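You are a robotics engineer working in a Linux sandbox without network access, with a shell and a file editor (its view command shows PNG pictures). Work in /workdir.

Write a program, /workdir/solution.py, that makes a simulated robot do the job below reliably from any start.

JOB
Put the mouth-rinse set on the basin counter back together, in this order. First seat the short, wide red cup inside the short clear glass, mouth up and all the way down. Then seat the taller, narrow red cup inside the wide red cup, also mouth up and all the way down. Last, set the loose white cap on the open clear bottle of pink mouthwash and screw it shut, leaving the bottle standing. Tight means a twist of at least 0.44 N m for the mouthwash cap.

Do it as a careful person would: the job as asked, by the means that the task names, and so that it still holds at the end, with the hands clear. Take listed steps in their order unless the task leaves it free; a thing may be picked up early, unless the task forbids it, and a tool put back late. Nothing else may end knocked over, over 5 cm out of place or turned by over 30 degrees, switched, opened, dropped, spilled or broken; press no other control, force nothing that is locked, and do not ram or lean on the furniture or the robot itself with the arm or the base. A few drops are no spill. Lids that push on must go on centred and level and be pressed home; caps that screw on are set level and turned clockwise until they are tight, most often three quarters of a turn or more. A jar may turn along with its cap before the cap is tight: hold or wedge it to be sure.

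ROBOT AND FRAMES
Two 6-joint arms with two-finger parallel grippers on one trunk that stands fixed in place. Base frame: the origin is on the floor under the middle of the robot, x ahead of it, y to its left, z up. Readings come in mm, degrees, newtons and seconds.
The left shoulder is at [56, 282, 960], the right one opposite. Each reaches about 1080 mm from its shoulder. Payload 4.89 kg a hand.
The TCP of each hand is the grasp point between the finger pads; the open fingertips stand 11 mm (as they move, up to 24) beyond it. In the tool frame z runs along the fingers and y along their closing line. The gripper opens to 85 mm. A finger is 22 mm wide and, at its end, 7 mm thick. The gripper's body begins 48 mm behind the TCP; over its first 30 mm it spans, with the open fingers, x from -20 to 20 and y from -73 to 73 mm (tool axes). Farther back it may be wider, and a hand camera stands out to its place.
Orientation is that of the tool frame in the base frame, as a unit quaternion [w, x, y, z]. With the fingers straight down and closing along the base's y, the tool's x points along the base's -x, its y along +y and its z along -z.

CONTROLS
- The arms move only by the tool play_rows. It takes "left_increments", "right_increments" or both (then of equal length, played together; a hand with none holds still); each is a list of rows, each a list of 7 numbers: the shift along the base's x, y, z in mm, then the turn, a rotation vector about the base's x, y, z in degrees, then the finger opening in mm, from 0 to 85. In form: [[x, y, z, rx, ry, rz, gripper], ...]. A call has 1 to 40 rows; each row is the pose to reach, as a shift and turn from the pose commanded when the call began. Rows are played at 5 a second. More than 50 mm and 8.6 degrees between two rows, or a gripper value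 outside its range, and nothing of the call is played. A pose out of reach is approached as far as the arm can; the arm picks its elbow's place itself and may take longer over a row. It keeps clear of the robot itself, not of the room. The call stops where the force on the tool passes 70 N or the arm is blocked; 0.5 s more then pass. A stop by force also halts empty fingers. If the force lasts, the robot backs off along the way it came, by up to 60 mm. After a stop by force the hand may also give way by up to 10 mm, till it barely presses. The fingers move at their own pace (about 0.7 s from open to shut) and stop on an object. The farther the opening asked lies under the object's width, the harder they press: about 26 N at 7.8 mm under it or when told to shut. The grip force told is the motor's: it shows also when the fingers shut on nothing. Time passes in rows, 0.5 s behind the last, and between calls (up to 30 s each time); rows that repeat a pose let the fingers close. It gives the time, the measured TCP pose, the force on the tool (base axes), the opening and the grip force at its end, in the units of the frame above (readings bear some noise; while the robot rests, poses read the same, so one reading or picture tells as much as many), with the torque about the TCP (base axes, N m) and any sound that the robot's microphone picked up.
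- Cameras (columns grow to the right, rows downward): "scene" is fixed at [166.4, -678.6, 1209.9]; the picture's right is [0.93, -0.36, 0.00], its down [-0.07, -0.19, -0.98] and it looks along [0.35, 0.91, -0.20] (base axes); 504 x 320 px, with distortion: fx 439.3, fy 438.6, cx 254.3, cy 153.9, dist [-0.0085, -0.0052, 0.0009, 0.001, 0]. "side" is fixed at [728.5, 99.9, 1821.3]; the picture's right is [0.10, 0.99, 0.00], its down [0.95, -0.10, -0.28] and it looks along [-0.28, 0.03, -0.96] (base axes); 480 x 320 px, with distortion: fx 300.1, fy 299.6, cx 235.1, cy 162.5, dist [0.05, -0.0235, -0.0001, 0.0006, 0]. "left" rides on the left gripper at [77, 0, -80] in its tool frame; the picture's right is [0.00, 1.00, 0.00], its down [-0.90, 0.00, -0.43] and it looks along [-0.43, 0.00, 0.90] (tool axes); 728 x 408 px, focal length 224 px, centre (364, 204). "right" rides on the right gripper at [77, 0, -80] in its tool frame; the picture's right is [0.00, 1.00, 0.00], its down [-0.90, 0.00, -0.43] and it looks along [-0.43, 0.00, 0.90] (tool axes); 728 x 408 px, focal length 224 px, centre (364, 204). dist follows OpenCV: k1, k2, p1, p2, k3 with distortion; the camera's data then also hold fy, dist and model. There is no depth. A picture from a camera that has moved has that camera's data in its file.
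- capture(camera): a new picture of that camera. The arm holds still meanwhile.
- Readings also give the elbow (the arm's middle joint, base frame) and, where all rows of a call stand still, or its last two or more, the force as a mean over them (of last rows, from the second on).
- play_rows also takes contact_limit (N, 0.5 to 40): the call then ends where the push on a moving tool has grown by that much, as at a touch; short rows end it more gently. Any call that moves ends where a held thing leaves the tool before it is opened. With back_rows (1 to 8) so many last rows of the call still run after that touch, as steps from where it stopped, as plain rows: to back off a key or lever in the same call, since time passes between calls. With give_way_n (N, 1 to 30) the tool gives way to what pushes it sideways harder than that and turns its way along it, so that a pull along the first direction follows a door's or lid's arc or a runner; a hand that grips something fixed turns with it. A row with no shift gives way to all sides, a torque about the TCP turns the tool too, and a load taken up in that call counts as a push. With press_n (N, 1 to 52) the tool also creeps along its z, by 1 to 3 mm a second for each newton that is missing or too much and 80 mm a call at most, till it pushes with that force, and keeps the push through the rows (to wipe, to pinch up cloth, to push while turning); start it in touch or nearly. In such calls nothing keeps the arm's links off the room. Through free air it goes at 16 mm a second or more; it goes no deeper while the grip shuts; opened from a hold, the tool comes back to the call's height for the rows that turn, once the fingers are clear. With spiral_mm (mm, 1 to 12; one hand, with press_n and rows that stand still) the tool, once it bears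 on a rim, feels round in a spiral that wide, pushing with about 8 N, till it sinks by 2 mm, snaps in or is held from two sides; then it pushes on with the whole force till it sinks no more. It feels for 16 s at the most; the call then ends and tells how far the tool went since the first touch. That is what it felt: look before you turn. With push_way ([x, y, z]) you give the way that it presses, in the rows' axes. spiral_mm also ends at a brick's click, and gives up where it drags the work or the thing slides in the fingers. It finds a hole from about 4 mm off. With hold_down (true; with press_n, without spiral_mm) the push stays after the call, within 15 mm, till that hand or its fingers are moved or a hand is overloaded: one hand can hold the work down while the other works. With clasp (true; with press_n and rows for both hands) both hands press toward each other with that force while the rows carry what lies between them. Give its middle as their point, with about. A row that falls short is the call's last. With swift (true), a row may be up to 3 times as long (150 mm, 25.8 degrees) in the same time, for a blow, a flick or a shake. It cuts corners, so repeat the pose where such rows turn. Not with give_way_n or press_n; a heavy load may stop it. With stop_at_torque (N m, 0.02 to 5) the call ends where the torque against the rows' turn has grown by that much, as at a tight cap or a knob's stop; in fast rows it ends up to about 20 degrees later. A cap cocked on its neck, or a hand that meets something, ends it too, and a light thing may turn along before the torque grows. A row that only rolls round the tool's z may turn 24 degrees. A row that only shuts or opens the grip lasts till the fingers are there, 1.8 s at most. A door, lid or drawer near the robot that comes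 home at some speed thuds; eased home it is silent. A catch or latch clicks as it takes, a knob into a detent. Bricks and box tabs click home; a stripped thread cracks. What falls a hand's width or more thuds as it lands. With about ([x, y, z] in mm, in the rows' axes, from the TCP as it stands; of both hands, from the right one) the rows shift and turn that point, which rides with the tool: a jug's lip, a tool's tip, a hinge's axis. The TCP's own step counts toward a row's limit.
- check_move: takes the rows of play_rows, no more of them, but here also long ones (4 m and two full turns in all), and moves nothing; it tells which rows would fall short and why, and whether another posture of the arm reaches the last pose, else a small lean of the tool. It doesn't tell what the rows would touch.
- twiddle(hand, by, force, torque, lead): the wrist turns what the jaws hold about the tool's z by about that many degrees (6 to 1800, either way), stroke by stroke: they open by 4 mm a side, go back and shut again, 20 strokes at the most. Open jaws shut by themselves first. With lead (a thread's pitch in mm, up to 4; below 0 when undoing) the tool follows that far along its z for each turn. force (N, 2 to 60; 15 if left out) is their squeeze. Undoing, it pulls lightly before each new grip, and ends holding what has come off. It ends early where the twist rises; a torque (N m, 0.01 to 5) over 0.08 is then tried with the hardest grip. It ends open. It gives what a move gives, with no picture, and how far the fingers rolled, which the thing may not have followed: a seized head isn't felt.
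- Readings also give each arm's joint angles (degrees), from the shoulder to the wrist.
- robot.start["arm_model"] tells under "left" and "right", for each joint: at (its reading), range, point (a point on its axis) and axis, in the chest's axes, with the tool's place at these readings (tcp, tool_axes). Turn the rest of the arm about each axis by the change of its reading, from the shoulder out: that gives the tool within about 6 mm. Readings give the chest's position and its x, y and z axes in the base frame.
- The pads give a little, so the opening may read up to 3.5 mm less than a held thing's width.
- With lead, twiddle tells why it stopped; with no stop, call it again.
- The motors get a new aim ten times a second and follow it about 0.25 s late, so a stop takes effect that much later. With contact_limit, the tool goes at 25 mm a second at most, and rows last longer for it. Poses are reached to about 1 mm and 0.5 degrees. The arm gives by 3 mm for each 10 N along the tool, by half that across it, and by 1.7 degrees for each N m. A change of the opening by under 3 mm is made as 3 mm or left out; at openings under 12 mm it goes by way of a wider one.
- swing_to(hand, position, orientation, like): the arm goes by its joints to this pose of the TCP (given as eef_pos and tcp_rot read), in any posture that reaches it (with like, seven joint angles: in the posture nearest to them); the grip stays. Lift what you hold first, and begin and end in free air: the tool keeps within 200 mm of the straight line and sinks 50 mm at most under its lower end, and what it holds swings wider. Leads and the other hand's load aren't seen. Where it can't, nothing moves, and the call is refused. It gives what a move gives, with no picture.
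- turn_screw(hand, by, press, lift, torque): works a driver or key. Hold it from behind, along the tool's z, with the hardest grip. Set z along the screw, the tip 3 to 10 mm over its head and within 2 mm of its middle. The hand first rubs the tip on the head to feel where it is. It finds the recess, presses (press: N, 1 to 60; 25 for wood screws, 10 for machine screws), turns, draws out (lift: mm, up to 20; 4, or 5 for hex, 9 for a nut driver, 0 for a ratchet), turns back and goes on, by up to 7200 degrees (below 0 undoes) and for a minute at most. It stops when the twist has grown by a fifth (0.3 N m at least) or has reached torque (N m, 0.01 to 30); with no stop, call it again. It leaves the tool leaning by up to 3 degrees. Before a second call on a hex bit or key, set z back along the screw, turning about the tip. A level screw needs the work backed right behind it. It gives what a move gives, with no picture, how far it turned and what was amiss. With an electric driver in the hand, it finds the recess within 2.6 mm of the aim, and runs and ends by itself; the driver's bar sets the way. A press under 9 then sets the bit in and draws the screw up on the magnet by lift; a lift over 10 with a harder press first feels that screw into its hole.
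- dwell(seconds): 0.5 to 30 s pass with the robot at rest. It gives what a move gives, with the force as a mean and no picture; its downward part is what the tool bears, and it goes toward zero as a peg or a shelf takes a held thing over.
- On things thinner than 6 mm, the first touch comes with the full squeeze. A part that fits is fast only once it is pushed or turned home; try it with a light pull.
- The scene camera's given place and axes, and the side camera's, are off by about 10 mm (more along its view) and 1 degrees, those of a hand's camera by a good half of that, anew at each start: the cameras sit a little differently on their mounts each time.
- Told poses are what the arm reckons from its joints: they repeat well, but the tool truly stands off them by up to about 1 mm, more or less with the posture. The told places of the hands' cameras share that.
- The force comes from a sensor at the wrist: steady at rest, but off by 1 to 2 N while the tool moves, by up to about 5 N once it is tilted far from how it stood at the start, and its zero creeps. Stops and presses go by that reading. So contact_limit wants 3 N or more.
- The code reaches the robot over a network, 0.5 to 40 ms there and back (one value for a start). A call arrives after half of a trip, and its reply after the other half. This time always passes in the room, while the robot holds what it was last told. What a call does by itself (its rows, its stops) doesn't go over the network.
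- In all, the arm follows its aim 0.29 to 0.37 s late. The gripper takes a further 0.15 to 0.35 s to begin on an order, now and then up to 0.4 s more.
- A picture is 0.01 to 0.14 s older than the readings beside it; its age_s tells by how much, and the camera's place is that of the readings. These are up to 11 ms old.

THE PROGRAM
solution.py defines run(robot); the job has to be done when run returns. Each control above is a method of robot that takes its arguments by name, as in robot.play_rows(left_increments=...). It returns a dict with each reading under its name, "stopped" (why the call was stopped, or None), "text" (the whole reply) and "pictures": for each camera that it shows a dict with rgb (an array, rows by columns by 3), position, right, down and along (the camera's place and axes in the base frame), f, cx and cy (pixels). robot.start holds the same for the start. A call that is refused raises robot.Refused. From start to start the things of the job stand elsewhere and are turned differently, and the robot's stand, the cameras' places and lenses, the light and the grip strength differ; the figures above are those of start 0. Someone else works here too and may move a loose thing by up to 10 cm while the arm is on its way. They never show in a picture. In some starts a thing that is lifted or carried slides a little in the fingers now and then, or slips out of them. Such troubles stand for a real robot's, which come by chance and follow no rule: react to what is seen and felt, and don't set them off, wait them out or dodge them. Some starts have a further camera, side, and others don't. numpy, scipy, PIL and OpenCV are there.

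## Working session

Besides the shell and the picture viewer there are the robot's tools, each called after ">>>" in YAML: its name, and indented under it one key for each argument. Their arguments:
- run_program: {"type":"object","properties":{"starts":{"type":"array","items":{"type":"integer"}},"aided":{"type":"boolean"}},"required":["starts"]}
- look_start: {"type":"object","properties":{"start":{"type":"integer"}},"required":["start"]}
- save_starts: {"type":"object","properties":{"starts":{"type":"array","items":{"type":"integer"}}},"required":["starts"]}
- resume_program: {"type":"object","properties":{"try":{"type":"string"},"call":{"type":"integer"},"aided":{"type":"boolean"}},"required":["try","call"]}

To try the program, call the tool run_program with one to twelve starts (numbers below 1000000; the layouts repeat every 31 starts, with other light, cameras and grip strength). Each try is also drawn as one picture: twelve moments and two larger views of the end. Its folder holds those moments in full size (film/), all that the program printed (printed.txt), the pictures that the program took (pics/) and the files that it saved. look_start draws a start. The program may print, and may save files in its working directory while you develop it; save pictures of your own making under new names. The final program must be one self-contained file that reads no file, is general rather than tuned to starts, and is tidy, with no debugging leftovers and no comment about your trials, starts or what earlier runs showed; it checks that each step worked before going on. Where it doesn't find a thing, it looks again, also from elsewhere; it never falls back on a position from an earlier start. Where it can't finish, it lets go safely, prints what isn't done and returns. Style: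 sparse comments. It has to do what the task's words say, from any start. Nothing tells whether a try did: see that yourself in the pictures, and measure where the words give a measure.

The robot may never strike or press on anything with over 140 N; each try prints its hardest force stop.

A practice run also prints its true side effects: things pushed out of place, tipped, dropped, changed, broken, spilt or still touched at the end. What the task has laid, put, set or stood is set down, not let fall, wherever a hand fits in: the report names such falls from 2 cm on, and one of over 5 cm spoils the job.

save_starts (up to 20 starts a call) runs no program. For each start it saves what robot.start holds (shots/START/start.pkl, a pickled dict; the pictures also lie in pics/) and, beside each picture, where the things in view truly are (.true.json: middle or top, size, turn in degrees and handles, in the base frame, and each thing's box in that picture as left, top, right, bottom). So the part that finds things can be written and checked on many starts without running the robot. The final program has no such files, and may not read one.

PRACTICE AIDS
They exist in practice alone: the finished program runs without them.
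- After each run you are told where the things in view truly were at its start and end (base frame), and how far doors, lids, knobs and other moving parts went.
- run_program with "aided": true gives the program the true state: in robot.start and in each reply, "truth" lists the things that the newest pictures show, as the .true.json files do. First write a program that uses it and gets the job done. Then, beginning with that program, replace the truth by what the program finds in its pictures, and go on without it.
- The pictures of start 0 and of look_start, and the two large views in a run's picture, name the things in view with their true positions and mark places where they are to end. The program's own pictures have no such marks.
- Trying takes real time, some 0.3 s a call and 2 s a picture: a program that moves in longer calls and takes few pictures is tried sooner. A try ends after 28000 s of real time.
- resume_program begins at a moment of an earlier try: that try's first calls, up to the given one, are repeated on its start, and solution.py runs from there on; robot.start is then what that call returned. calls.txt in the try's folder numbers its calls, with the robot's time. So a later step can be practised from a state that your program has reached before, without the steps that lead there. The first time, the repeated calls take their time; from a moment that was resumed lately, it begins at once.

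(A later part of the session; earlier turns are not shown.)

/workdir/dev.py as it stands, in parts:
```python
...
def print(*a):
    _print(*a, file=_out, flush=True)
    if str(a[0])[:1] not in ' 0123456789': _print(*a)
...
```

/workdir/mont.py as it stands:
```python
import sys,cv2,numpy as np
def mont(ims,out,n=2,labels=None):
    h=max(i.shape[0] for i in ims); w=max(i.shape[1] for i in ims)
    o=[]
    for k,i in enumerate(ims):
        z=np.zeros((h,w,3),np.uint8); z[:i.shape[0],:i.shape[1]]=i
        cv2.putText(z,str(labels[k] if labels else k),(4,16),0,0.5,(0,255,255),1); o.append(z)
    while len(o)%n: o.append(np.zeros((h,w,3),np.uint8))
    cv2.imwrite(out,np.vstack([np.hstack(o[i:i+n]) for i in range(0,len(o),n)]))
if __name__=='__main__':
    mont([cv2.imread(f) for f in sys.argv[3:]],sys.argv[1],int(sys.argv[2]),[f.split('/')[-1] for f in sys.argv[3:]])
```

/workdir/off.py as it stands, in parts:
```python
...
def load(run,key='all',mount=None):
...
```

View /workdir/v/a.png

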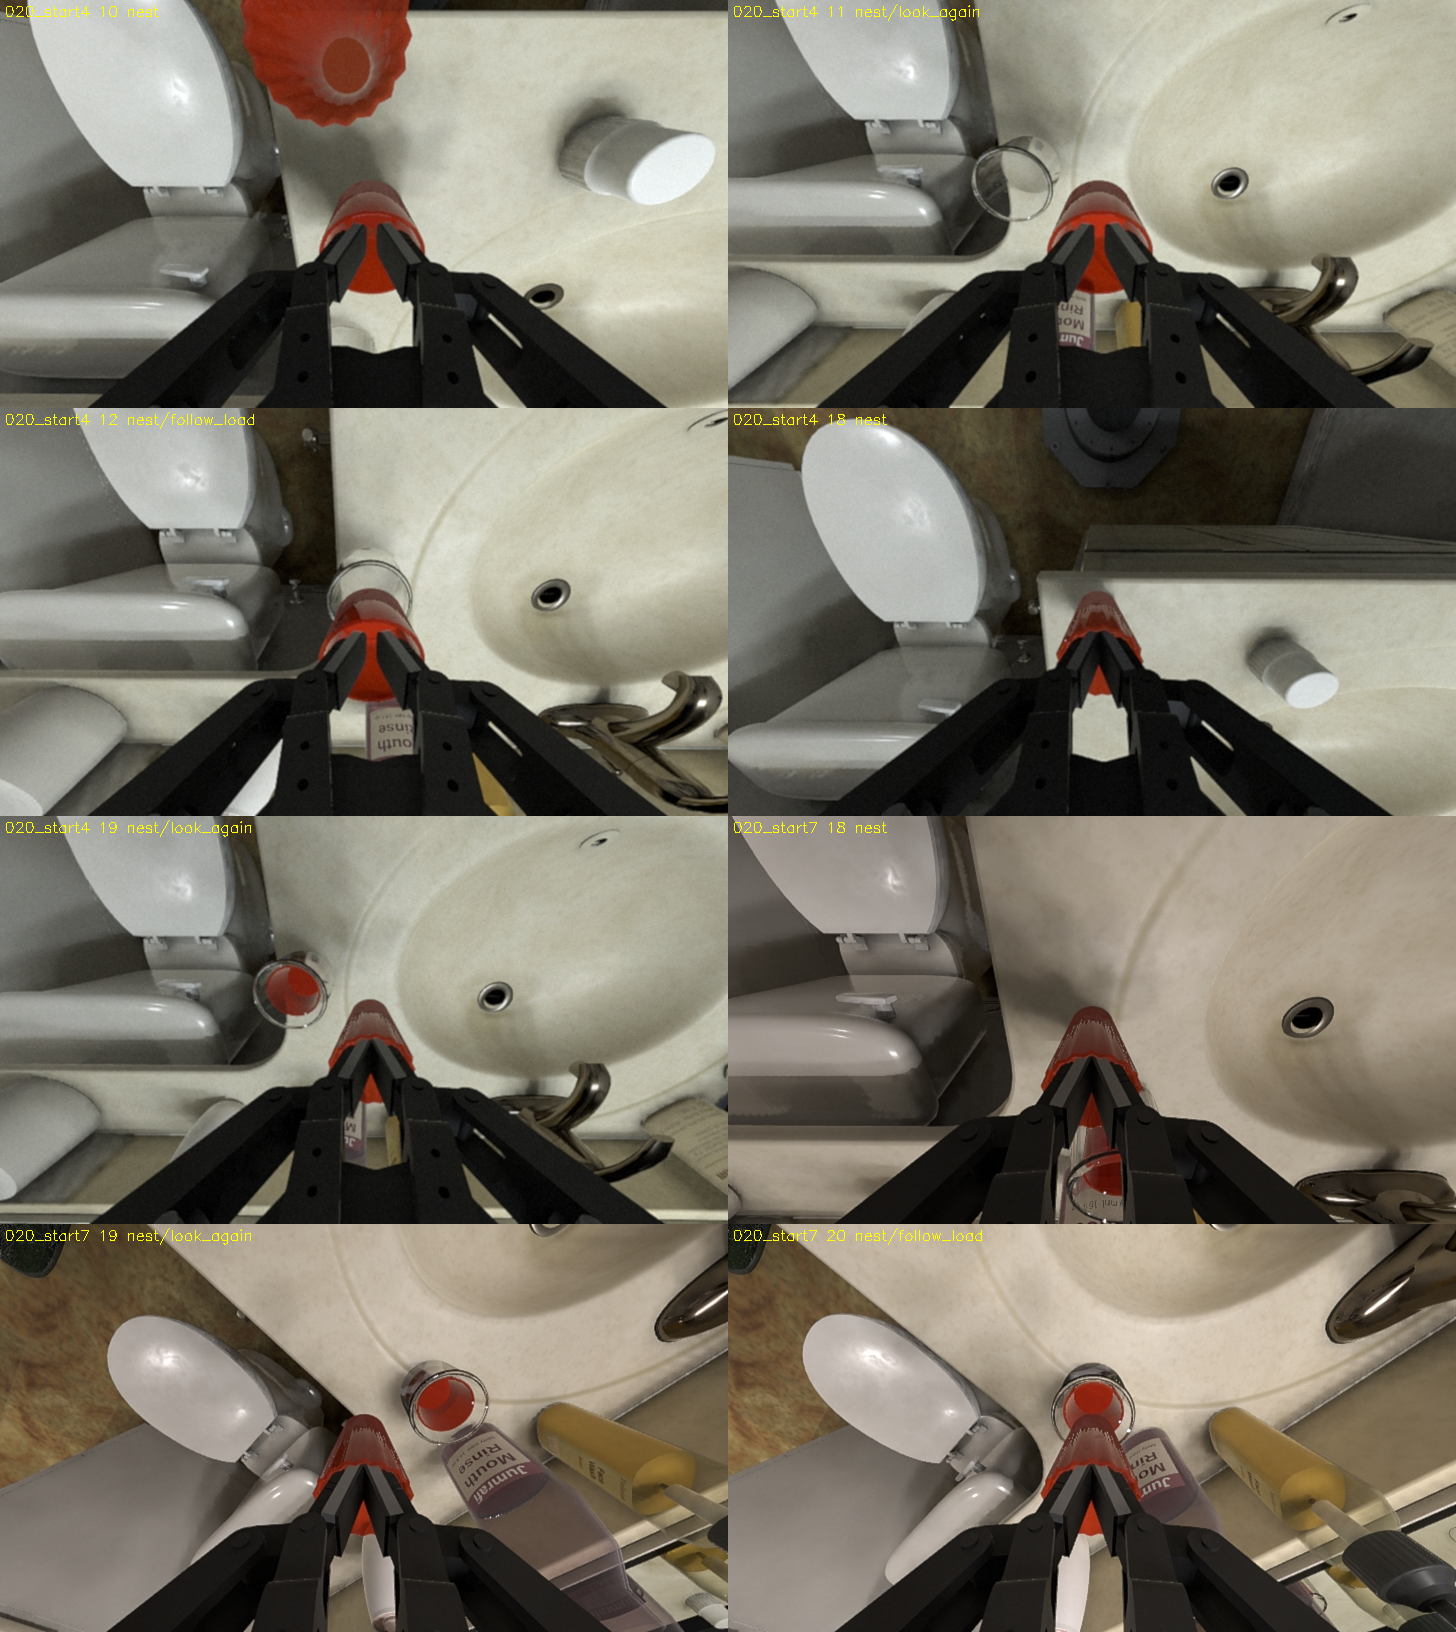

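```bash
cd /workdir && for s in 0 6; do echo == $s; cut -c1-170 runs/020_start$s/dev.txt | grep -v -e 'look_again  ' | sed 's/  */ /g' | head -75; done
```

```text
== 0
21s [17] #8 survey wide cup [457. -0.1 848.9] t0 s0.79 err [-0. -0.1 -0.1] t0 | tall cup [369.8 -19.7 857.9] t0 s0.90 err [-0.2 0.3 -0.1] t0 | cap [400.5 150.3 843.9
 [23] r [456.7, -0.4, 877.7] F [-0.2, 0.5, 0.3] Tz 0.02 op 0.0 85.1 
37s [23] #10 reach_for wide cup [457. -0.1 848.9] t0 s0.79 err [ 0. -0.1 -0.1] t0 | yaw 0 lean 0
46s [31] #13 follow_load [-1. 0.4 29.4] t0 err [ 1.6 -0.3 -0.9] t1
 [33] r [668.1, 32.4, 883.2] F [0.2, 0.2, 0.8] Tz 0.02 op 32.0 85.1 row 30 (right hand): the force on the tool changed by as much as
58s [35] #13 nest wide cup [669.3 32.9 853.8] t0 s0.00 err [ 1.3 -0.1 -0.2] t0
68s [43] #16 seated True glass [668.7 31.8 856.4] t0 s0.73 err [-0.3 -0.2 -0.6] t0
73s [47] #18 look_again ! tall cup [369.7 -20.5 857.9] t0 s0.87 err [-58.3 -18.5 -0.1] t0
73s [47] #18 reach_for ! tall cup [369.7 -20.5 857.9] t0 s0.87 err [-58.3 -18.5 -0.1] t0 | yaw -0 lean 0
73s [47] #18 nest ! tall cup [369.7 -20.5 857.9] t0 s0.87 err [-58.3 -18.5 -0.1] t0
Looking again, since the tall cup is not where it was.
83s [54] #21 seated False tall cup [369.7 -20.5 857.9] t0 s0.87 err [-58.3 -18.5 -0.1] t0
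110s [71] #29 inspect True tall cup [428.4 -1.6 857.9] t0 s0.85 err [ 0.4 0.4 -0.1] t0
110s [71] #29 find tall cup [428.4 -1.6 857.9] t0 s0.85 err [ 0.4 0.4 -0.1] t0
 [77] r [427.1, -1.4, 896.0] F [0.3, 0.1, 0.4] Tz 0.02 op 0.0 85.1 
119s [77] #31 reach_for tall cup [427.9 -1.5 857.9] t0 s0.82 err [-0.1 0.5 -0.1] t0 | yaw 0 lean 0
128s [85] #34 follow_load ! 
128s [85] #34 nest ! tall cup [427.9 -1.5 857.9] t0 s0.82 err [-241.1 -33.5 -95.1] t0
Looking again, since the tall cup is not in the hand.
138s [92] #37 seated False tall cup [427.9 -1.5 857.9] t0 s0.82 err [-225.1 -56.5 -113.1] t10
 [122] r [527.3, 166.5, 1069.2] F [0.5, 0.2, -0.9] Tz -0.03 op 86.7 85.1 heard: thud
 [124] r [533.8, 82.9, 1097.4] F [-0.8, 1.0, -0.7] Tz 0.0 op 85.1 85.1 heard: thud
212s [139] #59 inspect True tall cup [668. 319.4 719.5] t93 s0.97 err [ 1. -0.6 -1.5] t93
212s [139] #59 find tall cup [668. 319.4 719.5] t93 s0.97 err [ 1. -0.6 -1.5] t93
 [142] r [658.1, 319.7, 737.4] F [-1.5, 0.4, 0.4] Tz -0.02 op 63.2 85.1 
 [147] r [481.8, 65.2, 862.6] F [-1.7, 0.6, -0.7] Tz -0.05 op 36.8 85.1 row 33 (right hand): the force on the tool changed by as much as
244s [149] #59 put_down 
256s [157] #63 inspect True tall cup [490.5 65.5 841.7] t83 s0.95 err [ 0.5 -0.5 -0.3] t85
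256s [157] #63 stand_up tall cup [490.5 65.5 841.7] t83 s0.95 err [ 0.5 -0.5 -0.3] t85
 [161] r [490.8, 61.4, 847.4] F [-0.8, 1.5, 0.6] Tz 0.01 op 63.2 85.1 
 SLID [165] [-2. 1.3 9.8] [0.6 0.4 8.2] tilt 2
 [166] r [463.4, 5.0, 862.0] F [1.2, -0.6, -1.3] Tz -0.24 op 36.5 85.1 row 21 (right hand): the force on the tool changed by as much as
285s [168] #63 put_down 
296s [176] #67 inspect True tall cup [458.9 0.3 857.9] t0 s0.85 err [-0.1 0.3 -0.1] t0
296s [176] #67 stand_up tall cup [458.9 0.3 857.9] t0 s0.85 err [-0.1 0.3 -0.1] t0
 [182] r [458.3, 0.8, 895.0] F [0.1, -0.2, 0.7] Tz 0.02 op 0.0 85.1 
306s [182] #69 reach_for tall cup [458.5 0.6 857.9] t0 s0.82 err [-0.5 0.6 -0.1] t0 | yaw -0 lean 0
315s [190] #72 follow_load ! 
315s [190] #72 nest ! tall cup [458.5 0.6 857.9] t0 s0.82 err [-210.5 -31.4 -94.1] t1
Looking again, since the tall cup is not in the hand.
325s [197] #75 seated False tall cup [458.5 0.6 857.9] t0 s0.82 err [-193.5 -54.4 -114.1] t10
 [229] r [534.3, 83.2, 1098.7] F [-0.2, 0.0, -1.1] Tz -0.01 op 85.1 85.1 heard: thud
404s [248] #99 inspect True tall cup [521.8 101.4 857.9] t0 s0.84 err [-0.2 -0.6 -0.1] t0
404s [248] #99 find tall cup [521.8 101.4 857.9] t0 s0.84 err [-0.2 -0.6 -0.1] t0
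 [254] r [521.4, 102.0, 895.8] F [-0.1, -0.5, 0.6] Tz 0.03 op 0.0 85.1 
414s [254] #101 reach_for tall cup [521.2 101.4 857.9] t0 s0.77 err [-0.8 -0.6 -0.1] t0 | yaw -0 lean 0
422s [262] #104 follow_load ! 
422s [262] #104 nest ! tall cup [521.2 101.4 857.9] t0 s0.77 err [-147.8 69.4 -95.1] t0
Looking again, since the tall cup is not in the hand.
432s [269] #107 seated False tall cup [521.2 101.4 857.9] t0 s0.77 err [-129.8 46.4 -113.1] t10
 [299] r [527.2, 166.4, 1070.1] F [0.4, -0.7, -1.0] Tz -0.06 op 85.1 85.1 heard: thud, thud
506s [317] #129 inspect True tall cup [653.2 325.8 719. ] t86 s0.97 err [ 2.2 -1.2 -3. ] t87
506s [317] #129 find tall cup [653.2 325.8 719. ] t86 s0.97 err [ 2.2 -1.2 -3. ] t87
 [320] r [641.8, 325.6, 739.4] F [0.0, 0.9, 1.4] Tz -0.04 op 62.7 85.1 row 12 (right hand): the force on the tool changed by as much as
 SLID [326] [ 1.6 1.1 23.2] [ 6.3 0.7 21.2] tilt 85
 [326] r [479.2, 58.5, 861.7] F [-0.6, -0.3, -0.1] Tz 0.0 op 35.5 85.1 row 34 (right hand): the force on the tool changed by as much as
539s [328] #129 put_down 
551s [336] #133 inspect True tall cup [489.3 52.1 841.7] t83 s0.95 err [ 0.3 -0.9 -0.3] t85
551s [336] #133 stand_up tall cup [489.3 52.1 841.7] t83 s0.95 err [ 0.3 -0.9 -0.3] t85
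 [340] r [489.7, 48.1, 848.2] F [-0.8, 1.0, 0.7] Tz 0.01 op 63.2 85.1 
 SLID [344] [-1. 0.5 10.2] [1.5 0.2 8.2] tilt 2
 [345] r [463.6, 6.1, 862.0] F [1.2, -0.2, -1.1] Tz -0.17 op 36.5 85.1 row 20 (right hand): the force on the tool changed by as much as
580s [347] #133 put_down 
591s [355] #137 inspect True tall cup [458. -0.7 857.9] t0 s0.84 err [-0. -0.7 -0.1] t0
591s [355] #137 stand_up tall cup [458. -0.7 857.9] t0 s0.84 err [-0. -0.7 -0.1] t0
 [361] r [458.1, -0.2, 895.5] F [-0.3, -0.6, 0.2] Tz 0.03 op 0.0 85.1 
601s [361] #139 reach_for tall cup [457.6 -0.4 857.9] t0 s0.80 err [-0.4 -0.4 -0.1] t0 | yaw 0 lean 0
610s [369] #142 follow_load ! 
610s [369] #142 nest ! tall cup [457.6 -0.4 857.9] t0 s0.80 err [-211.4 -32.4 -95.1] t0
Looking again, since the tall cup is not in the hand.
620s [376] #145 seated False tall cup [457.6 -0.4 857.9] t0 s0.80 err [-193.4 -55.4 -113.1] t10
 [406] r [527.5, 165.4, 1069.2] F [0.7, -0.6, -0.3] Tz -0.05 op 84.8 85.1 heard: thud, thud
691s [423] #167 inspect True tall cup [664.6 302. 719.9] t83 s0.97 err [ 1.6 -0. -2.1] t84
691s [423] #167 find tall cup [664.6 302. 719.9] t83 s0.97 err [ 1.6 -0. -2.1] t84
 [426] r [654.2, 301.7, 738.1] F [-0.6, 0.5, 0.3] Tz -0.02 op 62.7 85.1 
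== 6
22s [17] #8 survey wide cup [460. 45. 848.] t0 s0.84 err [-0. 0. -1.] t0 | tall cup [713.9 91.5 857. ] t0 s0.84 err [ 1.9 0.5 -1. ] t0 | cap [400.1 150.5 843. ] t0 s
 [23] r [459.7, 44.8, 876.9] F [0.1, -0.9, -0.2] Tz 0.02 op 0.0 85.3 
38s [23] #10 reach_for wide cup [459.7 44.7 848. ] t0 s0.87 err [-29.3 41.7 -1. ] t0 | yaw 0 lean 0
39s [25] #11 nest ! wide cup [459.7 44.7 848. ] t0 s0.87 err [-29.3 41.7 -1. ] t0
Looking again, since the wide cup is not in the hand.
50s [33] #14 seated False wide cup [459.7 44.7 848. ] t0 s0.87 err [-29.3 41.7 -1. ] t0
76s [50] #22 inspect True wide cup [489.5 2.7 848. ] t0 s0.83 err [ 0.5 -0.3 -1. ] t0
76s [50] #22 find wide cup [489.5 2.7 848. ] t0 s0.83 err [ 0.5 -0.3 -1. ] t0
 [56] r [488.4, 2.3, 876.6] F [-0.4, -1.1, 0.5] Tz 0.01 op 0.0 85.3 
86s [56] #24 reach_for wide cup [488.8 2.8 848. ] t0 s0.86 err [-0.2 -0.2 -1. ] t0 | yaw -0 lean 0
95s [64] #27 follow_load [-0.4 0. 28.7] t0 err [-0.1 -0.4 -1. ] t1
 [66] r [643.6, -4.0, 882.1] F [0.0, -0.2, 0.8] Tz 0.01 op 31.5 85.3 row 30 (right hand): the force on the tool changed by as much as
107s [68] #27 nest wide cup [643.9 -4. 853.4] t0 s0.00 err [-0.1 -1. -0.6] t0
118s [76] #30 seated True glass [644.3 -4. 855.5] t0 s0.64 err [ 0.3 -0. -1.5] t0
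 [83] r [711.5, 90.9, 895.3] F [-0.1, -0.6, -0.3] Tz 0.02 op 0.0 85.3 
128s [83] #32 reach_for tall cup [711.8 90.8 857. ] t0 s0.88 err [-0.2 -0.2 -1. ] t0 | yaw 0 lean 0
138s [93] #35 follow_load ! 
138s [93] #35 nest ! tall cup [711.8 90.8 857. ] t0 s0.88 err [ 68.8 92.8 -96. ] t0
Looking again, since the tall cup is not in the hand.
147s [100] #38 seated False tall cup [711.8 90.8 857. ] t0 s0.88 err [ 83.8 70.8 -115. ] t10
 [119] r [463.3, 123.6, 1073.0] F [-0.2, -1.2, -0.1] Tz 0.05 op 85.3 85.3 heard: thud
225s [149] #61 inspect True tall cup [409.2 90.1 857. ] t180 s0.90 err [ 1.2 0.1 -1. ] t180
225s [149] #61 find tall cup [409.2 90.1 857. ] t180 s0.90 err [ 1.2 0.1 -1. ] t180
 [152] r [409.3, 93.5, 863.4] F [-0.6, -2.1, 0.6] Tz 0.06 op 63.2 85.3 
 [158] r [463.6, 49.6, 848.7] F [2.5, -2.4, 1.7] Tz -0.4 op 37.6 85.3 row 26 (right hand): the force on the tool changed by as much as
256s [160] #61 put_down 
268s [168] #65 inspect True tall cup [459.4 44.1 840.8] t83 s0.97 err [ 0.4 0.1 -1.2] t85
268s [168] #65 stand_up tall cup [459.4 44.1 840.8] t83 s0.97 err [ 0.4 0.1 -1.2] t85
 [171] r [456.0, 40.7, 848.0] F [0.0, 1.6, -0.8] Tz -0.11 op 63.6 85.3 
 [176] r [466.1, 52.1, 864.4] F [1.0, -2.4, 1.8] Tz -0.24 op 37.2 85.3 row 19 (right hand): the force on the tool changed by as much as
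296s [178] #65 put_down 
307s [186] #69 inspect True tall cup [462. 46.1 857. ] t0 s0.89 err [ 0. 0.1 -1. ] t0
307s [186] #69 stand_up tall cup [462. 46.1 857. ] t0 s0.89 err [ 0. 0.1 -1. ] t0
 [192] r [461.2, 45.9, 894.3] F [0.3, -0.8, -0.2] Tz 0.01 op 0.0 85.3 
317s [192] #71 reach_for tall cup [461.2 46. 857. ] t0 s0.88 err [-0.8 -0. -1. ] t0 | yaw 0 lean 0
326s [200] #74 follow_load ! 
326s [200] #74 nest ! tall cup [461.2 46. 857. ] t0 s0.88 err [-181.8 48. -96. ] t0
Looking again, since the tall cup is not in the hand.
336s [207] #77 seated False tall cup [461.2 46. 857. ] t0 s0.88 err [-165.8 25. -115. ] t10
358s [221] #83 inspect True tall cup [927.9 86.9 773.3] t126 s0.80 err [ 209.9 -65.1 -130.7] t5
358s [221] #83 find tall cup [927.9 86.9 773.3] t126 s0.80 err [ 209.9 -65.1 -130.7] t5
 [226] l [791.6, 87.0, 943.2] F [-6.3, 0.5, -1.1] Tz 0.12 op 23.9 63.6 row 5 (left hand): the force on the tool passed its limit at 70 
 [227] l [792.6, 86.6, 942.6] F [-4.7, 0.9, -1.9] Tz 0.09 op 24.4 63.6 row 1 (left hand): the force on the tool changed by as much as w
379s [230] #83 stand_up ! tall cup [927.9 86.9 773.3] t126 s0.80 err [ 527.9 352.9 -304.7] t0
Looking again, since the way is blocked.
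389s [237] #86 seated False tall cup [927.9 86.9 773.3] t126 s0.80 err [ 299.9 68.9 -196.7] t10
410s [250] #90 inspect False tall cup [927.9 86.9 773.3] t126 s0.80 err [ 172.9 253.9 -259.7] t5
 [262] r [654.4, -10.2, 1079.6] F [0.9, -0.5, -0.3] Tz -0.01 op 85.3 63.2 heard: thud, thud, thud
491s [303] #114 find ! tall cup [927.9 86.9 773.3] t126 s0.80 err [228.9 240.9 755.3] t85
Stopped, since the tall cup is lost. Not done: seat the tall cup, shut the bottle, check the cups.
491s [303] #114 withdraw 
```

```bash
cd /workdir && for s in 5 17; do echo == $s; cut -c1-150 runs/020_start$s/dev.txt | grep -v -e 'look_again  ' -e reach_for -e 'Tz 0.0. op 0.0' -e ' nest ' -e ' find '| sed 's/  */ /g' | head -60; done
```

```text
== 5
23s [17] #8 survey wide cup [421. -46. 847.7] t0 s0.77 err [ 1. -0. -1.3] t0 | tall cup [ 492.3 -111.2 856.7] t0 s0.87 err [ 0.3 -0.2 -1.3] t0 |
 [23] r [420.5, -46.7, 876.6] F [-0.2, 0.1, 0.0] Tz -0.01 op 0.0 85.1 
48s [31] #13 follow_load [-0.3 0. 28.9] t0 err [ 0.9 -0.1 -1.7] t1
 [33] r [613.9, -87.0, 881.8] F [-0.9, 0.0, 0.9] Tz 0.01 op 31.6 85.1 row 30 (right hand): the force on the tool changed by as much as
72s [45] #16 seated True glass [614.8 -87. 855.2] t0 s0.83 err [ 0.8 -1. -1.8] t0
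90s [60] #21 follow_load ! 
Looking again, since the tall cup is not in the hand.
99s [67] #24 seated False tall cup [ 492.7 -111.6 856.7] t0 s0.79 err [-104.3 -47.6 -115.3] t10
 [99] r [534.1, 82.9, 1097.9] F [-0.5, 1.1, -0.5] Tz 0.0 op 85.1 85.1 heard: thud
182s [121] #47 inspect True tall cup [663.5 178.1 717.4] t96 s0.97 err [ 2.5 0.1 -3.6] t96
 [124] r [656.7, 185.5, 735.0] F [-0.3, 0.8, -0.4] Tz -0.02 op 63.3 85.1 
 [130] r [551.6, 273.7, 978.5] F [0.0, 0.8, -0.5] Tz -0.07 op 37.2 85.1 
 [131] r [551.6, 273.7, 978.5] F [0.1, 0.5, -0.3] Tz -0.05 op 58.5 85.1 heard: thud
204s [132] #47 put_down 
207s [137] #49 inspect True tall cup [683. 191.2 676.2] t87 s0.87 err [ 20. -28.8 -44.8] t96
207s [137] #49 stand_up tall cup [683. 191.2 676.2] t87 s0.87 err [ 20. -28.8 -44.8] t96
 [141] r [660.0, 204.1, 734.0] F [0.0, 1.0, 0.6] Tz -0.05 op 63.3 85.1 row 34 (right hand): the force on the tool changed by as much as
 [148] r [552.6, 284.6, 981.2] F [0.5, 1.4, -0.7] Tz -0.11 op 38.1 85.1 
 [149] r [552.6, 284.6, 981.2] F [0.5, 1.4, -0.6] Tz -0.11 op 59.1 85.1 heard: thud
237s [150] #49 put_down 
239s [155] #51 inspect True tall cup [667.1 213. 715.7] t143 s0.92 err [ 2.1 0. -4.3] t65
239s [155] #51 stand_up tall cup [667.1 213. 715.7] t143 s0.92 err [ 2.1 0. -4.3] t65
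 [159] r [656.9, 213.5, 752.7] F [-0.2, 0.2, -0.3] Tz -0.01 op 63.3 85.1 row 8 (right hand): the force on the tool changed by as much as 
 SLID [163] [ 4.4 4.5 266.8] [-191.3 0.3 414.5] tilt 81
 SLID [164] [-191.3 0.3 414.5] [-216.2 -0.9 371.3] tilt 81
 SLID [165] [-216.2 -0.9 371.3] [-245.7 -1.8 319.2] tilt 81
 [165] r [400.9, -57.0, 875.3] F [-1.0, -0.4, 1.0] Tz 0.0 op 34.4 85.1 
270s [167] #51 put_down 
281s [175] #55 inspect False tall cup [421.1 -45.7 831.8] t128 s0.00 err [-238.9 -255.7 110.8] t81
281s [175] #55 stand_up ! tall cup [421.1 -45.7 831.8] t128 s0.00 err [-238.9 -255.7 110.8] t81
Looking again, since the tall cup rolled away.
294s [182] #58 seated False tall cup [421.1 -45.7 831.8] t128 s0.00 err [-238.9 -255.7 110.8] t81
322s [201] #65 inspect True tall cup [661.1 209.3 718.6] t81 s0.96 err [ 1.1 -0.7 -2.4] t81
 [204] r [650.9, 210.1, 736.5] F [-0.7, 0.1, 0.0] Tz -0.01 op 63.3 85.1 
 SLID [207] [ 6.1 -1.2 17.2] [ 5.9 1.1 17.3] tilt 79
 [210] r [432.9, -32.6, 863.6] F [1.3, 1.8, -2.5] Tz 0.0 op 35.3 85.1 row 22 (right hand): the force on the tool changed by as much as
354s [212] #65 put_down 
366s [220] #69 inspect True tall cup [427.3 -38.4 856.7] t0 s0.81 err [ 0.3 -0.4 -1.3] t0
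366s [220] #69 stand_up tall cup [427.3 -38.4 856.7] t0 s0.81 err [ 0.3 -0.4 -1.3] t0
 [226] r [427.9, -37.9, 893.7] F [-0.6, 0.1, 0.2] Tz -0.01 op 0.0 85.1 
384s [233] #73 look_again ! glass [614.6 -86.9 855.2] t0 s0.74 err [ 0.6 -0.9 -1.8] t0
Looking again, since the glass is not where it was.
 [238] r [421.5, -45.5, 894.8] F [0.0, 0.3, -0.2] Tz 0.0 op 18.5 85.1 row 20 (right hand): the force on the tool changed by as much as
398s [240] #73 put_down 
409s [247] #76 seated False tall cup [421.4 -45.8 856.8] t1 s0.00 err [ 0.4 0.2 -1.2] t0
436s [264] #84 inspect True tall cup [421.6 -45.9 856.7] t0 s0.82 err [ 0.6 0.1 -1.3] t0
 [270] r [421.9, -46.1, 894.5] F [-0.2, 0.7, -0.6] Tz -0.01 op 0.0 85.1 
456s [279] #89 follow_load ! 
Looking again, since the tall cup is not in the hand.
465s [286] #92 seated False tall cup [421.6 -45.9 856.7] t0 s0.78 err [-175.4 15.1 -115.3] t9
497s [308] #100 inspect False tall cup [421.6 -45.9 856.7] t0 s0.78 err [-227.4 -40.9 -53.3] t6
540s [335] #112 inspect False tall cup [421.6 -45.9 856.7] t0 s0.78 err [-217.4 77.1 -10.3] t0
579s [360] #124 inspect False tall cup [421.6 -45.9 856.7] t0 s0.78 err [-217.4 77.1 -10.3] t0
620s [385] #136 inspect False tall cup [421.6 -45.9 856.7] t0 s0.78 err [-217.4 77.1 -10.3] t0
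Stopped, since the tall cup is lost. Not done: seat the tall cup, shut the bottle, check the cups.
620s [385] #136 withdraw 
== 17
22s [17] #8 survey wide cup [364.4 -2.1 848.6] t0 s0.84 err [-0.6 -1.1 -0.4] t0 | tall cup [487.9 46.9 857.6] t0 s0.92 err [-0.1 -1.1 -0.4] t0 | ca
 [23] r [365.1, -1.7, 877.4] F [0.2, 0.0, -0.1] Tz -0.01 op 0.0 85.3 
48s [32] #13 follow_load [ 0.5 0. 29.1] t0 err [-1.1 -0.9 -0.4] t1
 [34] r [631.7, 19.6, 882.8] F [0.2, -0.4, 0.5] Tz -0.02 op 32.1 85.3 row 30 (right hand): the force on the tool changed by as much as
74s [48] #16 seated True glass [630.4 20.1 856.1] t0 s0.67 err [-0.6 -0.9 -0.9] t0
 [54] r [488.3, 47.3, 894.8] F [-0.1, -0.5, 0.2] Tz 0.0 op 0.0 85.3 
92s [62] #21 follow_load ! 
Looking again, since the tall cup is not in the hand.
103s [71] #24 seated False tall cup [487.8 47.2 857.6] t0 s0.85 err [-126.2 3.2 -115.4] t10
138s [92] #31 inspect False tall cup [487.8 47.2 857.6] t0 s0.85 err [-189.2 -57.8 -50.4] t6
 [106] r [462.9, 122.8, 1072.2] F [0.6, 0.5, 0.7] Tz -0.06 op 85.3 85.3 heard: thud, thud
178s [117] #41 inspect True tall cup [645.3 304.1 718.4] t85 s0.93 err [ 2.3 0.1 -2.6] t84
 [122] r [642.2, 304.3, 729.9] F [0.3, 0.7, 1.0] Tz -0.02 op 63.1 85.3 
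 [127] r [362.9, -2.8, 850.9] F [0.5, 0.0, 0.8] Tz 0.0 op 36.8 85.3 row 31 (right hand): the force on the tool changed by as much as
209s [129] #41 put_down 
220s [137] #45 inspect True tall cup [362.9 -3. 841.4] t83 s0.97 err [-0.1 -1. -0.6] t85
220s [137] #45 stand_up tall cup [362.9 -3. 841.4] t83 s0.97 err [-0.1 -1. -0.6] t85
 [140] r [367.2, 0.7, 850.8] F [-0.1, 0.2, -0.4] Tz 0.0 op 62.9 85.3 
 [146] r [369.5, 5.6, 865.3] F [0.1, 0.9, -1.5] Tz 0.06 op 37.7 85.3 row 19 (right hand): the force on the tool changed by as much as
252s [148] #45 put_down 
264s [156] #49 inspect True tall cup [365. -2.6 857.6] t0 s0.90 err [ 0. -0.6 -0.4] t0
264s [156] #49 stand_up tall cup [365. -2.6 857.6] t0 s0.90 err [ 0. -0.6 -0.4] t0
 [162] r [364.4, -2.3, 895.9] F [-0.2, -0.1, 0.3] Tz -0.03 op 0.0 85.3 
281s [168] #53 look_again ! glass [630.7 20.1 856.1] t0 s0.52 err [-26.3 19.1 -0.9] t0
Looking again, since the glass is not where it was.
 [171] r [364.6, -2.0, 897.0] F [0.0, 0.1, 1.1] Tz 0.0 op 19.6 85.3 row 20 (right hand): the force on the tool changed by as much as
294s [173] #53 put_down 
332s [200] #64 inspect True glass [656.4 0.2 856.1] t0 s0.65 err [-0.6 -0.8 -0.9] t0
344s [209] #67 seated False tall cup [364.6 -1.7 857.8] t1 s0.00 err [ 1.6 -0.7 -0.2] t0
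372s [228] #75 inspect True tall cup [363. -1.6 857.6] t0 s0.89 err [-0. -0.6 -0.4] t0
378s [232] #77 look_again ! tall cup [362.2 -1.7 857.6] t0 s0.90 err [-54.8 -16.7 -0.4] t0
Looking again, since the tall cup is not where it was.
391s [242] #80 seated False tall cup [362.2 -1.7 857.6] t0 s0.90 err [-54.8 -16.7 -0.4] t0
421s [261] #88 inspect True tall cup [417.4 14.6 857.6] t0 s0.88 err [ 0.4 -0.4 -0.4] t0
 [267] r [416.7, 15.3, 895.1] F [0.0, -0.2, 0.4] Tz -0.02 op 0.0 85.3 
440s [275] #93 follow_load ! 
Looking again, since the tall cup is not in the hand.
454s [284] #96 seated False tall cup [416.6 14.6 857.6] t0 s0.84 err [-223.4 -7.4 -114.4] t10
495s [310] #104 inspect False tall cup [416.6 14.6 857.6] t0 s0.84 err [-263.4 -23.4 -65.4] t5
 [322] r [654.5, -10.5, 1079.5] F [-0.6, -1.1, -1.5] Tz -0.09 op 85.3 85.3 heard: thud
 [324] r [463.4, 123.3, 1073.2] F [-0.1, 0.6, 0.4] Tz -0.05 op 85.3 85.3 heard: thud
569s [358] #123 inspect False tall cup [416.6 14.6 857.6] t0 s0.84 err [-202.4 183.6 839.6] t85
Stopped, since the tall cup is lost. Not done: seat the tall cup, shut the bottle, check the cups.
595s [377] #131 withdraw 
```

```bash
cd /workdir && ls runs/020_start5; sed -n 120,134p runs/020_start5/calls.txt | cut -c1-260; python3 - <<'E'
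import pickle,numpy as np
L=pickle.load(open('runs/020_start5/log.pkl','rb'))
for i in (46,47,48,49,50): print(i,L[i][0],L[i][3]['right_joint angles'],L[i][3]['right_eef_pos'],L[i][3]['right_tcp_rot'])
print(L[47][3]['text'])
E
```

```text
calls.txt
dev.txt
film
film.png
log.pkl
pics
printed.txt
solution.py
120 181.5 s play_rows
121 181.5 s capture
122 187.3 s play_rows
123 189.8 s play_rows
124 193.0 s play_rows
125 195.8 s play_rows
126 198.1 s play_rows
127 199.2 s play_rows
128 200.0 s play_rows
129 200.9 s play_rows
130 201.8 s play_rows
131 203.7 s play_rows
132 204.5 s play_rows
133 205.4 s play_rows
134 205.4 s capture
46 find/inspect [43.6, 55.8, 0.0, 35.9, 92.0, 95.2, 88.5] [594.9, 243.1, 945.7] [0.042, 0.381, 0.923, -0.016]
47 stand_up/inspect [53.6, 59.6, 0.0, 27.5, 85.0, 119.1, 146.1] [551.6, 273.7, 978.5] [0.25, 0.696, 0.673, 0.025]
48 stand_up/inspect [53.6, 59.3, 0.0, 28.2, 85.6, 119.1, 145.5] [551.6, 273.7, 978.5] [0.25, 0.693, 0.676, 0.026]
49 stand_up/inspect [53.8, 61.3, 0.0, 24.2, 84.5, 118.6, 141.2] [552.6, 284.6, 981.2] [0.246, 0.668, 0.702, 0.024]
50 stand_up/inspect [53.8, 61.3, 0.0, 24.2, 84.5, 118.6, 141.2] [552.6, 284.6, 981.2] [0.246, 0.668, 0.702, 0.024]
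time: 205.4
left_eef_pos: [399.8, 379.8, 1239.8]
left_tcp_rot: [0.0, 0.0, 1.0, 0.0]
left_wrist_force: [-0.1, 0.1, -0.1]
left_torque: [0.0, 0.01, 0.02]
left_opening: 85.1
left_grip_force: 0.0
left_joint angles: [-16.3, -21.6, 0.0, 92.7, 71.2, 90.0, -16.3]
left_elbow: [-88.1, 368.9, 1355.0]
right_eef_pos: [551.6, 273.7, 978.5]
right_tcp_rot: [0.25, 0.696, 0.673, 0.025]
right_wrist_force: [-0.1, 0.8, -0.4]
right_torque: [-0.13, -0.01, -0.06]
right_opening: 58.5
right_grip_force: 0.0
right_joint angles: [53.6, 59.6, 0.0, 27.5, 85.0, 119.1, 146.1]
right_elbow: [271.9, -121.0, 1175.0]
right hand out of reach, approached as far as the arm can: row 1 (row 1: the arm would meet the other arm; short by 11.0 mm and 8.0 degrees)
right joints allow a turn about the tool's z of: [20.0, -320.0]
chest position: [-0.0, -0.1, 960.1]
chest axes: [[1.0, 0.0, 0.0], [0.0, 1.0, 0.0], [0.0, 0.0, 1.0]]
```

```bash
cd /workdir && python3 mont.py v/a.png 2 start0/pics/000_scene.png start0/pics/000_side.png start0/pics/000_left.png start0/pics/000_right.png; grep -n "" runs/018_start0/dev.txt | cut -c1-150 | sed 's/  */ /g' | head -120 | grep -v -e look_again
```

```text
1:21s [17] #8 survey wide cup [456.7 -0.4 848.3] t0 s0.78 err [-0.3 -0.4 -0.7] t0 | tall cup [369.5 -20.2 857.3] t0 s0.89 err [-0.5 -0.2 -0.7] t0 | 
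2:34s [19] #9 in_place True wide cup [456.4 -0.2 848.3] t0 s0.84 err [-0.6 -0.2 -0.7] t0
3:36s [21] #10 in_place True wide cup [456.4 -0.1 848.3] t0 s0.78 err [-0.6 -0.1 -0.7] t0
4: [23] r [457.0, 0.5, 877.1] F [-0.1, 0.9, 0.4] Tz 0.02 op 0.0 85.1 
5:40s [23] #10 reach_for wide cup [456.4 -0.1 848.3] t0 s0.78 err [-0.6 -0.1 -0.7] t0 | yaw -0 lean 0
6:44s [27] #12 follow_load [-1. 0.5 30.3] t0 err [ 1.9 0.5 -2.6] t1
7:47s [30] #13 in_place True glass [669.3 32.4 855.8] t0 s0.95 err [ 0.3 0.4 -1.2] t0
8:47s [31] #14 follow_load [-1.4 1.4 30. ] t7 err [ 2.4 0.8 -2.1] t1
9: [34] r [666.1, 28.5, 884.6] F [0.2, 0.7, 1.1] Tz 0.04 op 31.7 85.1 row 30 (right hand): the force on the tool changed by as much as
10:69s [43] #17 seated True wide cup [668.8 30.9 852.8] t0 s0.73 err [ 0.8 -0.1 -1.2] t0
11:69s [43] #17 nest wide cup [668.8 30.9 852.8] t0 s0.73 err [ 0.8 -0.1 -1.2] t0
12:72s [45] #18 in_place True tall cup [369.4 -20.7 857.3] t0 s0.87 err [-0.6 -0.7 -0.7] t0
13:74s [47] #19 in_place True tall cup [369.5 -20.7 857.3] t0 s0.79 err [-0.5 -0.7 -0.7] t0
14: [49] r [369.2, -20.5, 895.3] F [0.1, 0.2, 0.6] Tz 0.04 op 0.0 85.1 
15:78s [49] #19 reach_for tall cup [369.5 -20.7 857.3] t0 s0.79 err [-0.5 -0.7 -0.7] t0 | yaw 0 lean 0
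16:82s [53] #21 follow_load [ 0.6 0.2 38.1] t0 err [-0.2 0.1 -0.3] t0
17:85s [56] #22 in_place True wide cup [668.6 31.8 852.8] t0 s0.57 err [ 0.6 0.8 -1.2] t0
18:85s [57] #23 follow_load [-2.1 1. 40.7] t0 err [ 2.1 -0.1 -2.5] t0
19: [60] r [666.0, 31.5, 905.1] F [0.0, -0.5, 1.9] Tz 0.02 op 19.2 85.1 row 30 (right hand): the force on the tool changed by as much as
20:108s [69] #26 seated True tall cup [666.4 31.9 864.5] t0 s0.84 err [ 0.4 -0.1 -2.5] t0
21:108s [69] #26 nest tall cup [666.4 31.9 864.5] t0 s0.84 err [ 0.4 -0.1 -2.5] t0
22:116s [76] #29 measure_bottle bottle [780.3 20.7 921.7] t0 s0.60 err [ 0.3 -0.3 -0.3] t0
23:121s [80] #30 in_place True cap [399.3 150. 843.3] t0 s0.78 err [-0.7 0. -0.7] t0
24:123s [82] #31 in_place True cap [399.3 149.8 843.3] t0 s0.80 err [-0.7 -0.2 -0.7] t0
25: [84] r [399.3, 149.8, 850.6] F [0.5, 0.4, 0.5] Tz 0.0 op 65.9 85.1 
26:127s [84] #31 reach_for cap [399.3 149.8 843.3] t0 s0.80 err [-0.7 -0.2 -0.7] t0 | yaw 15 lean 0
27:136s [92] #33 follow_load [-0.8 -0.3 7.7] t0 err [-0.4 -0.6 -1.9] t1
28: [95] r [779.1, 20.2, 1031.1] F [0.4, -0.6, 1.9] Tz 0.02 op 40.8 85.1 [780.0, 21.0, 1031.0] 0 -62.0 [780.0, 21.0, 923.0] 0 -90.0
29:146s [96] #33 set_cap ! 
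30:the cap slid past the thread; trying again
31: [101] r [399.1, 149.3, 847.4] F [-0.2, -0.5, 0.9] Tz 0.01 op 40.8 85.1 row 22 (right hand): the force on the tool changed by as much as
32:162s [103] #33 put_down 
33:175s [112] #37 any_way_up cap [403.1 156.1 841.5] t0 s0.54 err [ 0.1 0.1 -2.5] t0
34:191s [120] #41 any_way_up cap [402.9 156. 841.6] t0 s0.51 err [-0.1 0. -2.4] t0
35:191s [120] #41 inspect True cap [402.9 156. 841.6] t0 s0.51 err [-0.1 0. -2.4] t0
36:191s [120] #41 find cap [402.9 156. 841.6] t0 s0.51 err [-0.1 0. -2.4] t0
37:206s [127] #44 measure_bottle bottle [780.7 20.9 921.4] t0 s0.60 err [ 0.7 -0.1 -0.6] t0
38:211s [131] #45 in_place True cap [402.9 155.8 841.6] t0 s0.79 err [-0.1 -0.2 -2.4] t0
39:213s [133] #46 in_place True cap [403.1 155.8 841.6] t0 s0.81 err [ 0.1 -0.2 -2.4] t0
40: [135] r [402.7, 155.9, 848.7] F [-0.4, -0.3, 0.0] Tz 0.02 op 65.9 85.1 
41:217s [135] #46 reach_for cap [403.1 155.8 841.6] t0 s0.81 err [ 0.1 -0.2 -2.4] t0 | yaw 15 lean 5
42: [140] r [423.6, 143.6, 958.2] F [-1.1, 0.0, -0.5] Tz 0.0 op 1.9 85.1 row 1 (right hand): the held thing left the tool; the commanded heard: thu
43:222s [140] #47 set_cap ! 
44:the thing in the hand slipped out; trying again
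45:234s [149] #51 any_way_up cap [404.1 125.3 842.1] t0 s0.56 err [ 0.1 0.3 -1.9] t0
46:250s [157] #55 any_way_up cap [404. 125.1 841.6] t0 s0.53 err [-0. 0.1 -2.4] t0
47:250s [157] #55 inspect True cap [404. 125.1 841.6] t0 s0.53 err [-0. 0.1 -2.4] t0
48:250s [157] #55 find cap [404. 125.1 841.6] t0 s0.53 err [-0. 0.1 -2.4] t0
49:265s [164] #58 measure_bottle bottle [780.6 20.6 921.5] t0 s0.60 err [ 0.6 -0.4 -0.5] t0
50:270s [168] #59 in_place True cap [403.8 124.9 841.6] t0 s0.79 err [-0.2 -0.1 -2.4] t0
51:272s [170] #60 in_place True cap [404.1 125. 841.6] t0 s0.80 err [ 0.1 0. -2.4] t0
52: [172] r [404.5, 125.7, 848.4] F [-0.2, 0.1, 0.3] Tz 0.0 op 65.9 85.1 
53:276s [172] #60 reach_for cap [404.1 125. 841.6] t0 s0.80 err [ 0.1 0. -2.4] t0 | yaw 15 lean 0
54: [177] r [510.5, 93.7, 958.3] F [-1.0, 0.7, -0.3] Tz 0.0 op 0.0 85.1 row 3 (right hand): the held thing left the tool; the commanded heard: thud
55:282s [177] #61 set_cap ! 
56:the thing in the hand slipped out; trying again
57:294s [186] #65 any_way_up cap [615.8 -2.5 844.5] t99 s0.45 err [17.8 -7.5 0.5] t99
58:311s [194] #69 any_way_up cap [598.6 4.6 843.1] t99 s0.50 err [ 0.6 -0.4 -0.9] t99
59:311s [194] #69 inspect True cap [598.6 4.6 843.1] t99 s0.50 err [ 0.6 -0.4 -0.9] t99
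60:311s [194] #69 find cap [598.6 4.6 843.1] t99 s0.50 err [ 0.6 -0.4 -0.9] t99
61: [197] r [596.6, 6.3, 852.5] F [0.1, -0.1, -0.8] Tz 0.01 op 61.1 85.1 
62: [202] r [407.7, 152.5, 855.4] F [1.7, 0.4, 0.2] Tz -0.08 op 41.6 85.1 row 17 (right hand): the force on the tool changed by as much as
63:339s [204] #69 put_down 
64:350s [212] #73 any_way_up cap [411.6 154.2 842. ] t0 s0.51 err [ 0.6 0.2 -2. ] t0
65:350s [212] #73 inspect True cap [411.6 154.2 842. ] t0 s0.51 err [ 0.6 0.2 -2. ] t0
66:350s [212] #73 stand_up cap [411.6 154.2 842. ] t0 s0.51 err [ 0.6 0.2 -2. ] t0
67:365s [219] #76 measure_bottle bottle [780.7 20.7 921.3] t0 s0.59 err [ 0.7 -0.3 -0.7] t0
68:370s [223] #77 in_place True cap [411.4 154.1 842. ] t0 s0.81 err [ 0.4 0.1 -2. ] t0
69:372s [225] #78 in_place True cap [411.6 154.1 842. ] t0 s0.82 err [ 0.6 0.1 -2. ] t0
70: [227] r [411.4, 153.9, 848.8] F [-0.1, 0.5, -0.1] Tz 0.01 op 66.4 85.1 
71:376s [227] #78 reach_for cap [411.6 154.1 842. ] t0 s0.82 err [ 0.6 0.1 -2. ] t0 | yaw 15 lean 5
72:386s [235] #80 follow_load [0.4 0.5 6.1] t5 err [-0.2 -0.2 -1.8] t2
73: [238] r [780.7, 19.6, 1035.7] F [-0.2, 0.1, 0.3] Tz 0.01 op 41.3 85.1 row 15 (right hand): the force on the tool changed by as much as [781.0, 2
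74:396s [240] #80 set_cap 
75: [247] l [787.3, 20.7, 949.3] F [-1.4, 1.0, -4.1] Tz -0.17 op 62.4 85.1 [779.0, 24.0, 1031.0] 0 -59.0 [779.0, 24.0, 922.0] 0 -90.0
76:412s [248] #80 hold_bottle 
77:420s [254] #83 capped True cap [ 781.3 20.5 1029.1] t1 s0.51 err [ 0.3 0.5 -1.9] t1
78: [255] r [770.2, 16.2, 1082.3] F [0.1, 0.5, -0.3] Tz 0.01 op 60.5 77.1 [781.0, 21.0, 1031.0] 1 -60.0 [780.0, 22.0, 923.0] 1 -91.0
79: [256] r [781.4, 20.3, 1065.5] F [-0.7, -0.7, 0.1] Tz 0.0 op 60.5 77.1 [781.0, 21.0, 1031.0] 1 -60.0 [780.0, 22.0, 923.0] 1 -91.0
80: [257] r [781.3, 20.2, 1037.9] F [0.1, 0.7, 0.3] Tz 0.03 op 60.5 77.1 [781.0, 20.0, 1031.0] 1 -60.0 [780.0, 22.0, 923.0] 1 -91.0
81: [258] r [781.2, 20.4, 1038.1] F [-0.5, 0.6, 0.0] Tz 0.04 op 41.3 77.1 [781.0, 20.0, 1031.0] 1 -60.0 [780.0, 22.0, 923.0] 1 -91.0
82: [259] r [780.2, 19.9, 1037.1] F [0.2, 0.4, 4.4] Tz 0.04 op 41.3 77.1 [780.0, 21.0, 1030.0] 1 -150.0 [780.0, 22.0, 923.0] 1 -91.0
83: [260] r [780.3, 19.8, 1037.2] F [-0.1, -0.3, -0.6] Tz 0.01 op 56.3 77.1 [781.0, 21.0, 1030.0] 1 -150.0 [780.0, 22.0, 923.0] 1 -91.0
84: [261] r [782.1, 21.0, 1034.6] F [-0.5, -0.1, 0.1] Tz 0.0 op 56.3 77.1 [781.0, 21.0, 1030.0] 1 -150.0 [780.0, 22.0, 923.0] 1 -91.0
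85: [262] r [781.9, 21.3, 1034.8] F [-1.2, 0.5, -0.3] Tz 0.01 op 41.9 77.1 [781.0, 20.0, 1030.0] 1 -150.0 [781.0, 22.0, 923.0] 1 -91.0
86: [263] r [782.0, 20.6, 1033.8] F [0.2, -0.8, 5.1] Tz 0.04 op 41.9 77.1 [781.0, 21.0, 1029.0] 0 120.0 [780.0, 22.0, 923.0] 0 -91.0
87: [264] r [782.1, 20.3, 1033.8] F [0.7, -0.3, -0.5] Tz 0.0 op 56.0 77.1 [781.0, 21.0, 1029.0] 1 120.0 [780.0, 22.0, 923.0] 1 -91.0
88: [265] r [781.0, 21.7, 1034.0] F [0.3, 0.6, -0.4] Tz 0.01 op 56.0 77.1 [781.0, 21.0, 1029.0] 1 120.0 [780.0, 22.0, 923.0] 1 -91.0
89: [266] r [781.2, 21.5, 1034.1] F [0.4, 0.5, -0.4] Tz 0.03 op 41.3 77.1 [781.0, 21.0, 1029.0] 1 120.0 [780.0, 22.0, 923.0] 1 -91.0
90: [267] r [781.5, 20.1, 1033.2] F [0.8, 0.5, 0.0] Tz -0.36 op 41.3 77.1 row 20 (right hand): the torque grew by the amount asked; the co [780.0, 2
91: [268] r [781.5, 20.5, 1033.1] F [0.8, 0.8, -0.9] Tz 0.34 op 41.3 77.1 [780.0, 21.0, 1028.0] 0 47.0 [780.0, 22.0, 923.0] 0 -92.0
92: [269] r [781.5, 20.6, 1033.1] F [0.0, 0.1, 0.0] Tz 0.44 op 41.3 77.1 [780.0, 21.0, 1028.0] 0 45.0 [780.0, 22.0, 923.0] 0 -92.0
93: [270] r [781.5, 20.6, 1033.0] F [-0.1, -0.8, -0.3] Tz 0.55 op 41.3 77.1 [780.0, 21.0, 1028.0] 0 42.0 [780.0, 22.0, 923.0] 0 -92.0
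94: [271] r [781.4, 20.9, 1032.9] F [0.0, -1.0, 0.4] Tz 0.65 op 41.3 77.1 [780.0, 21.0, 1028.0] 0 39.0 [780.0, 22.0, 923.0] 0 -92.0
95:461s [271] #83 tighten 0.62 cap [ 781.3 20.5 1029.1] t1 s0.51 err [ 1.3 -0.5 1.1] t0
96:475s [279] #83 withdraw 
97:482s [285] #86 capped True cap [ 780.7 22.8 1025.9] t1 s0.54 err [ 0.7 -0.2 -2.1] t0
98:495s [294] #89 seated False tall cup [666.4 31.9 864.5] t0 s0.84 err [-48.6 3.9 -2.5] t0
99: True False
100:Done: both cups are seated and the cap is shut with 0.62 N m.
```

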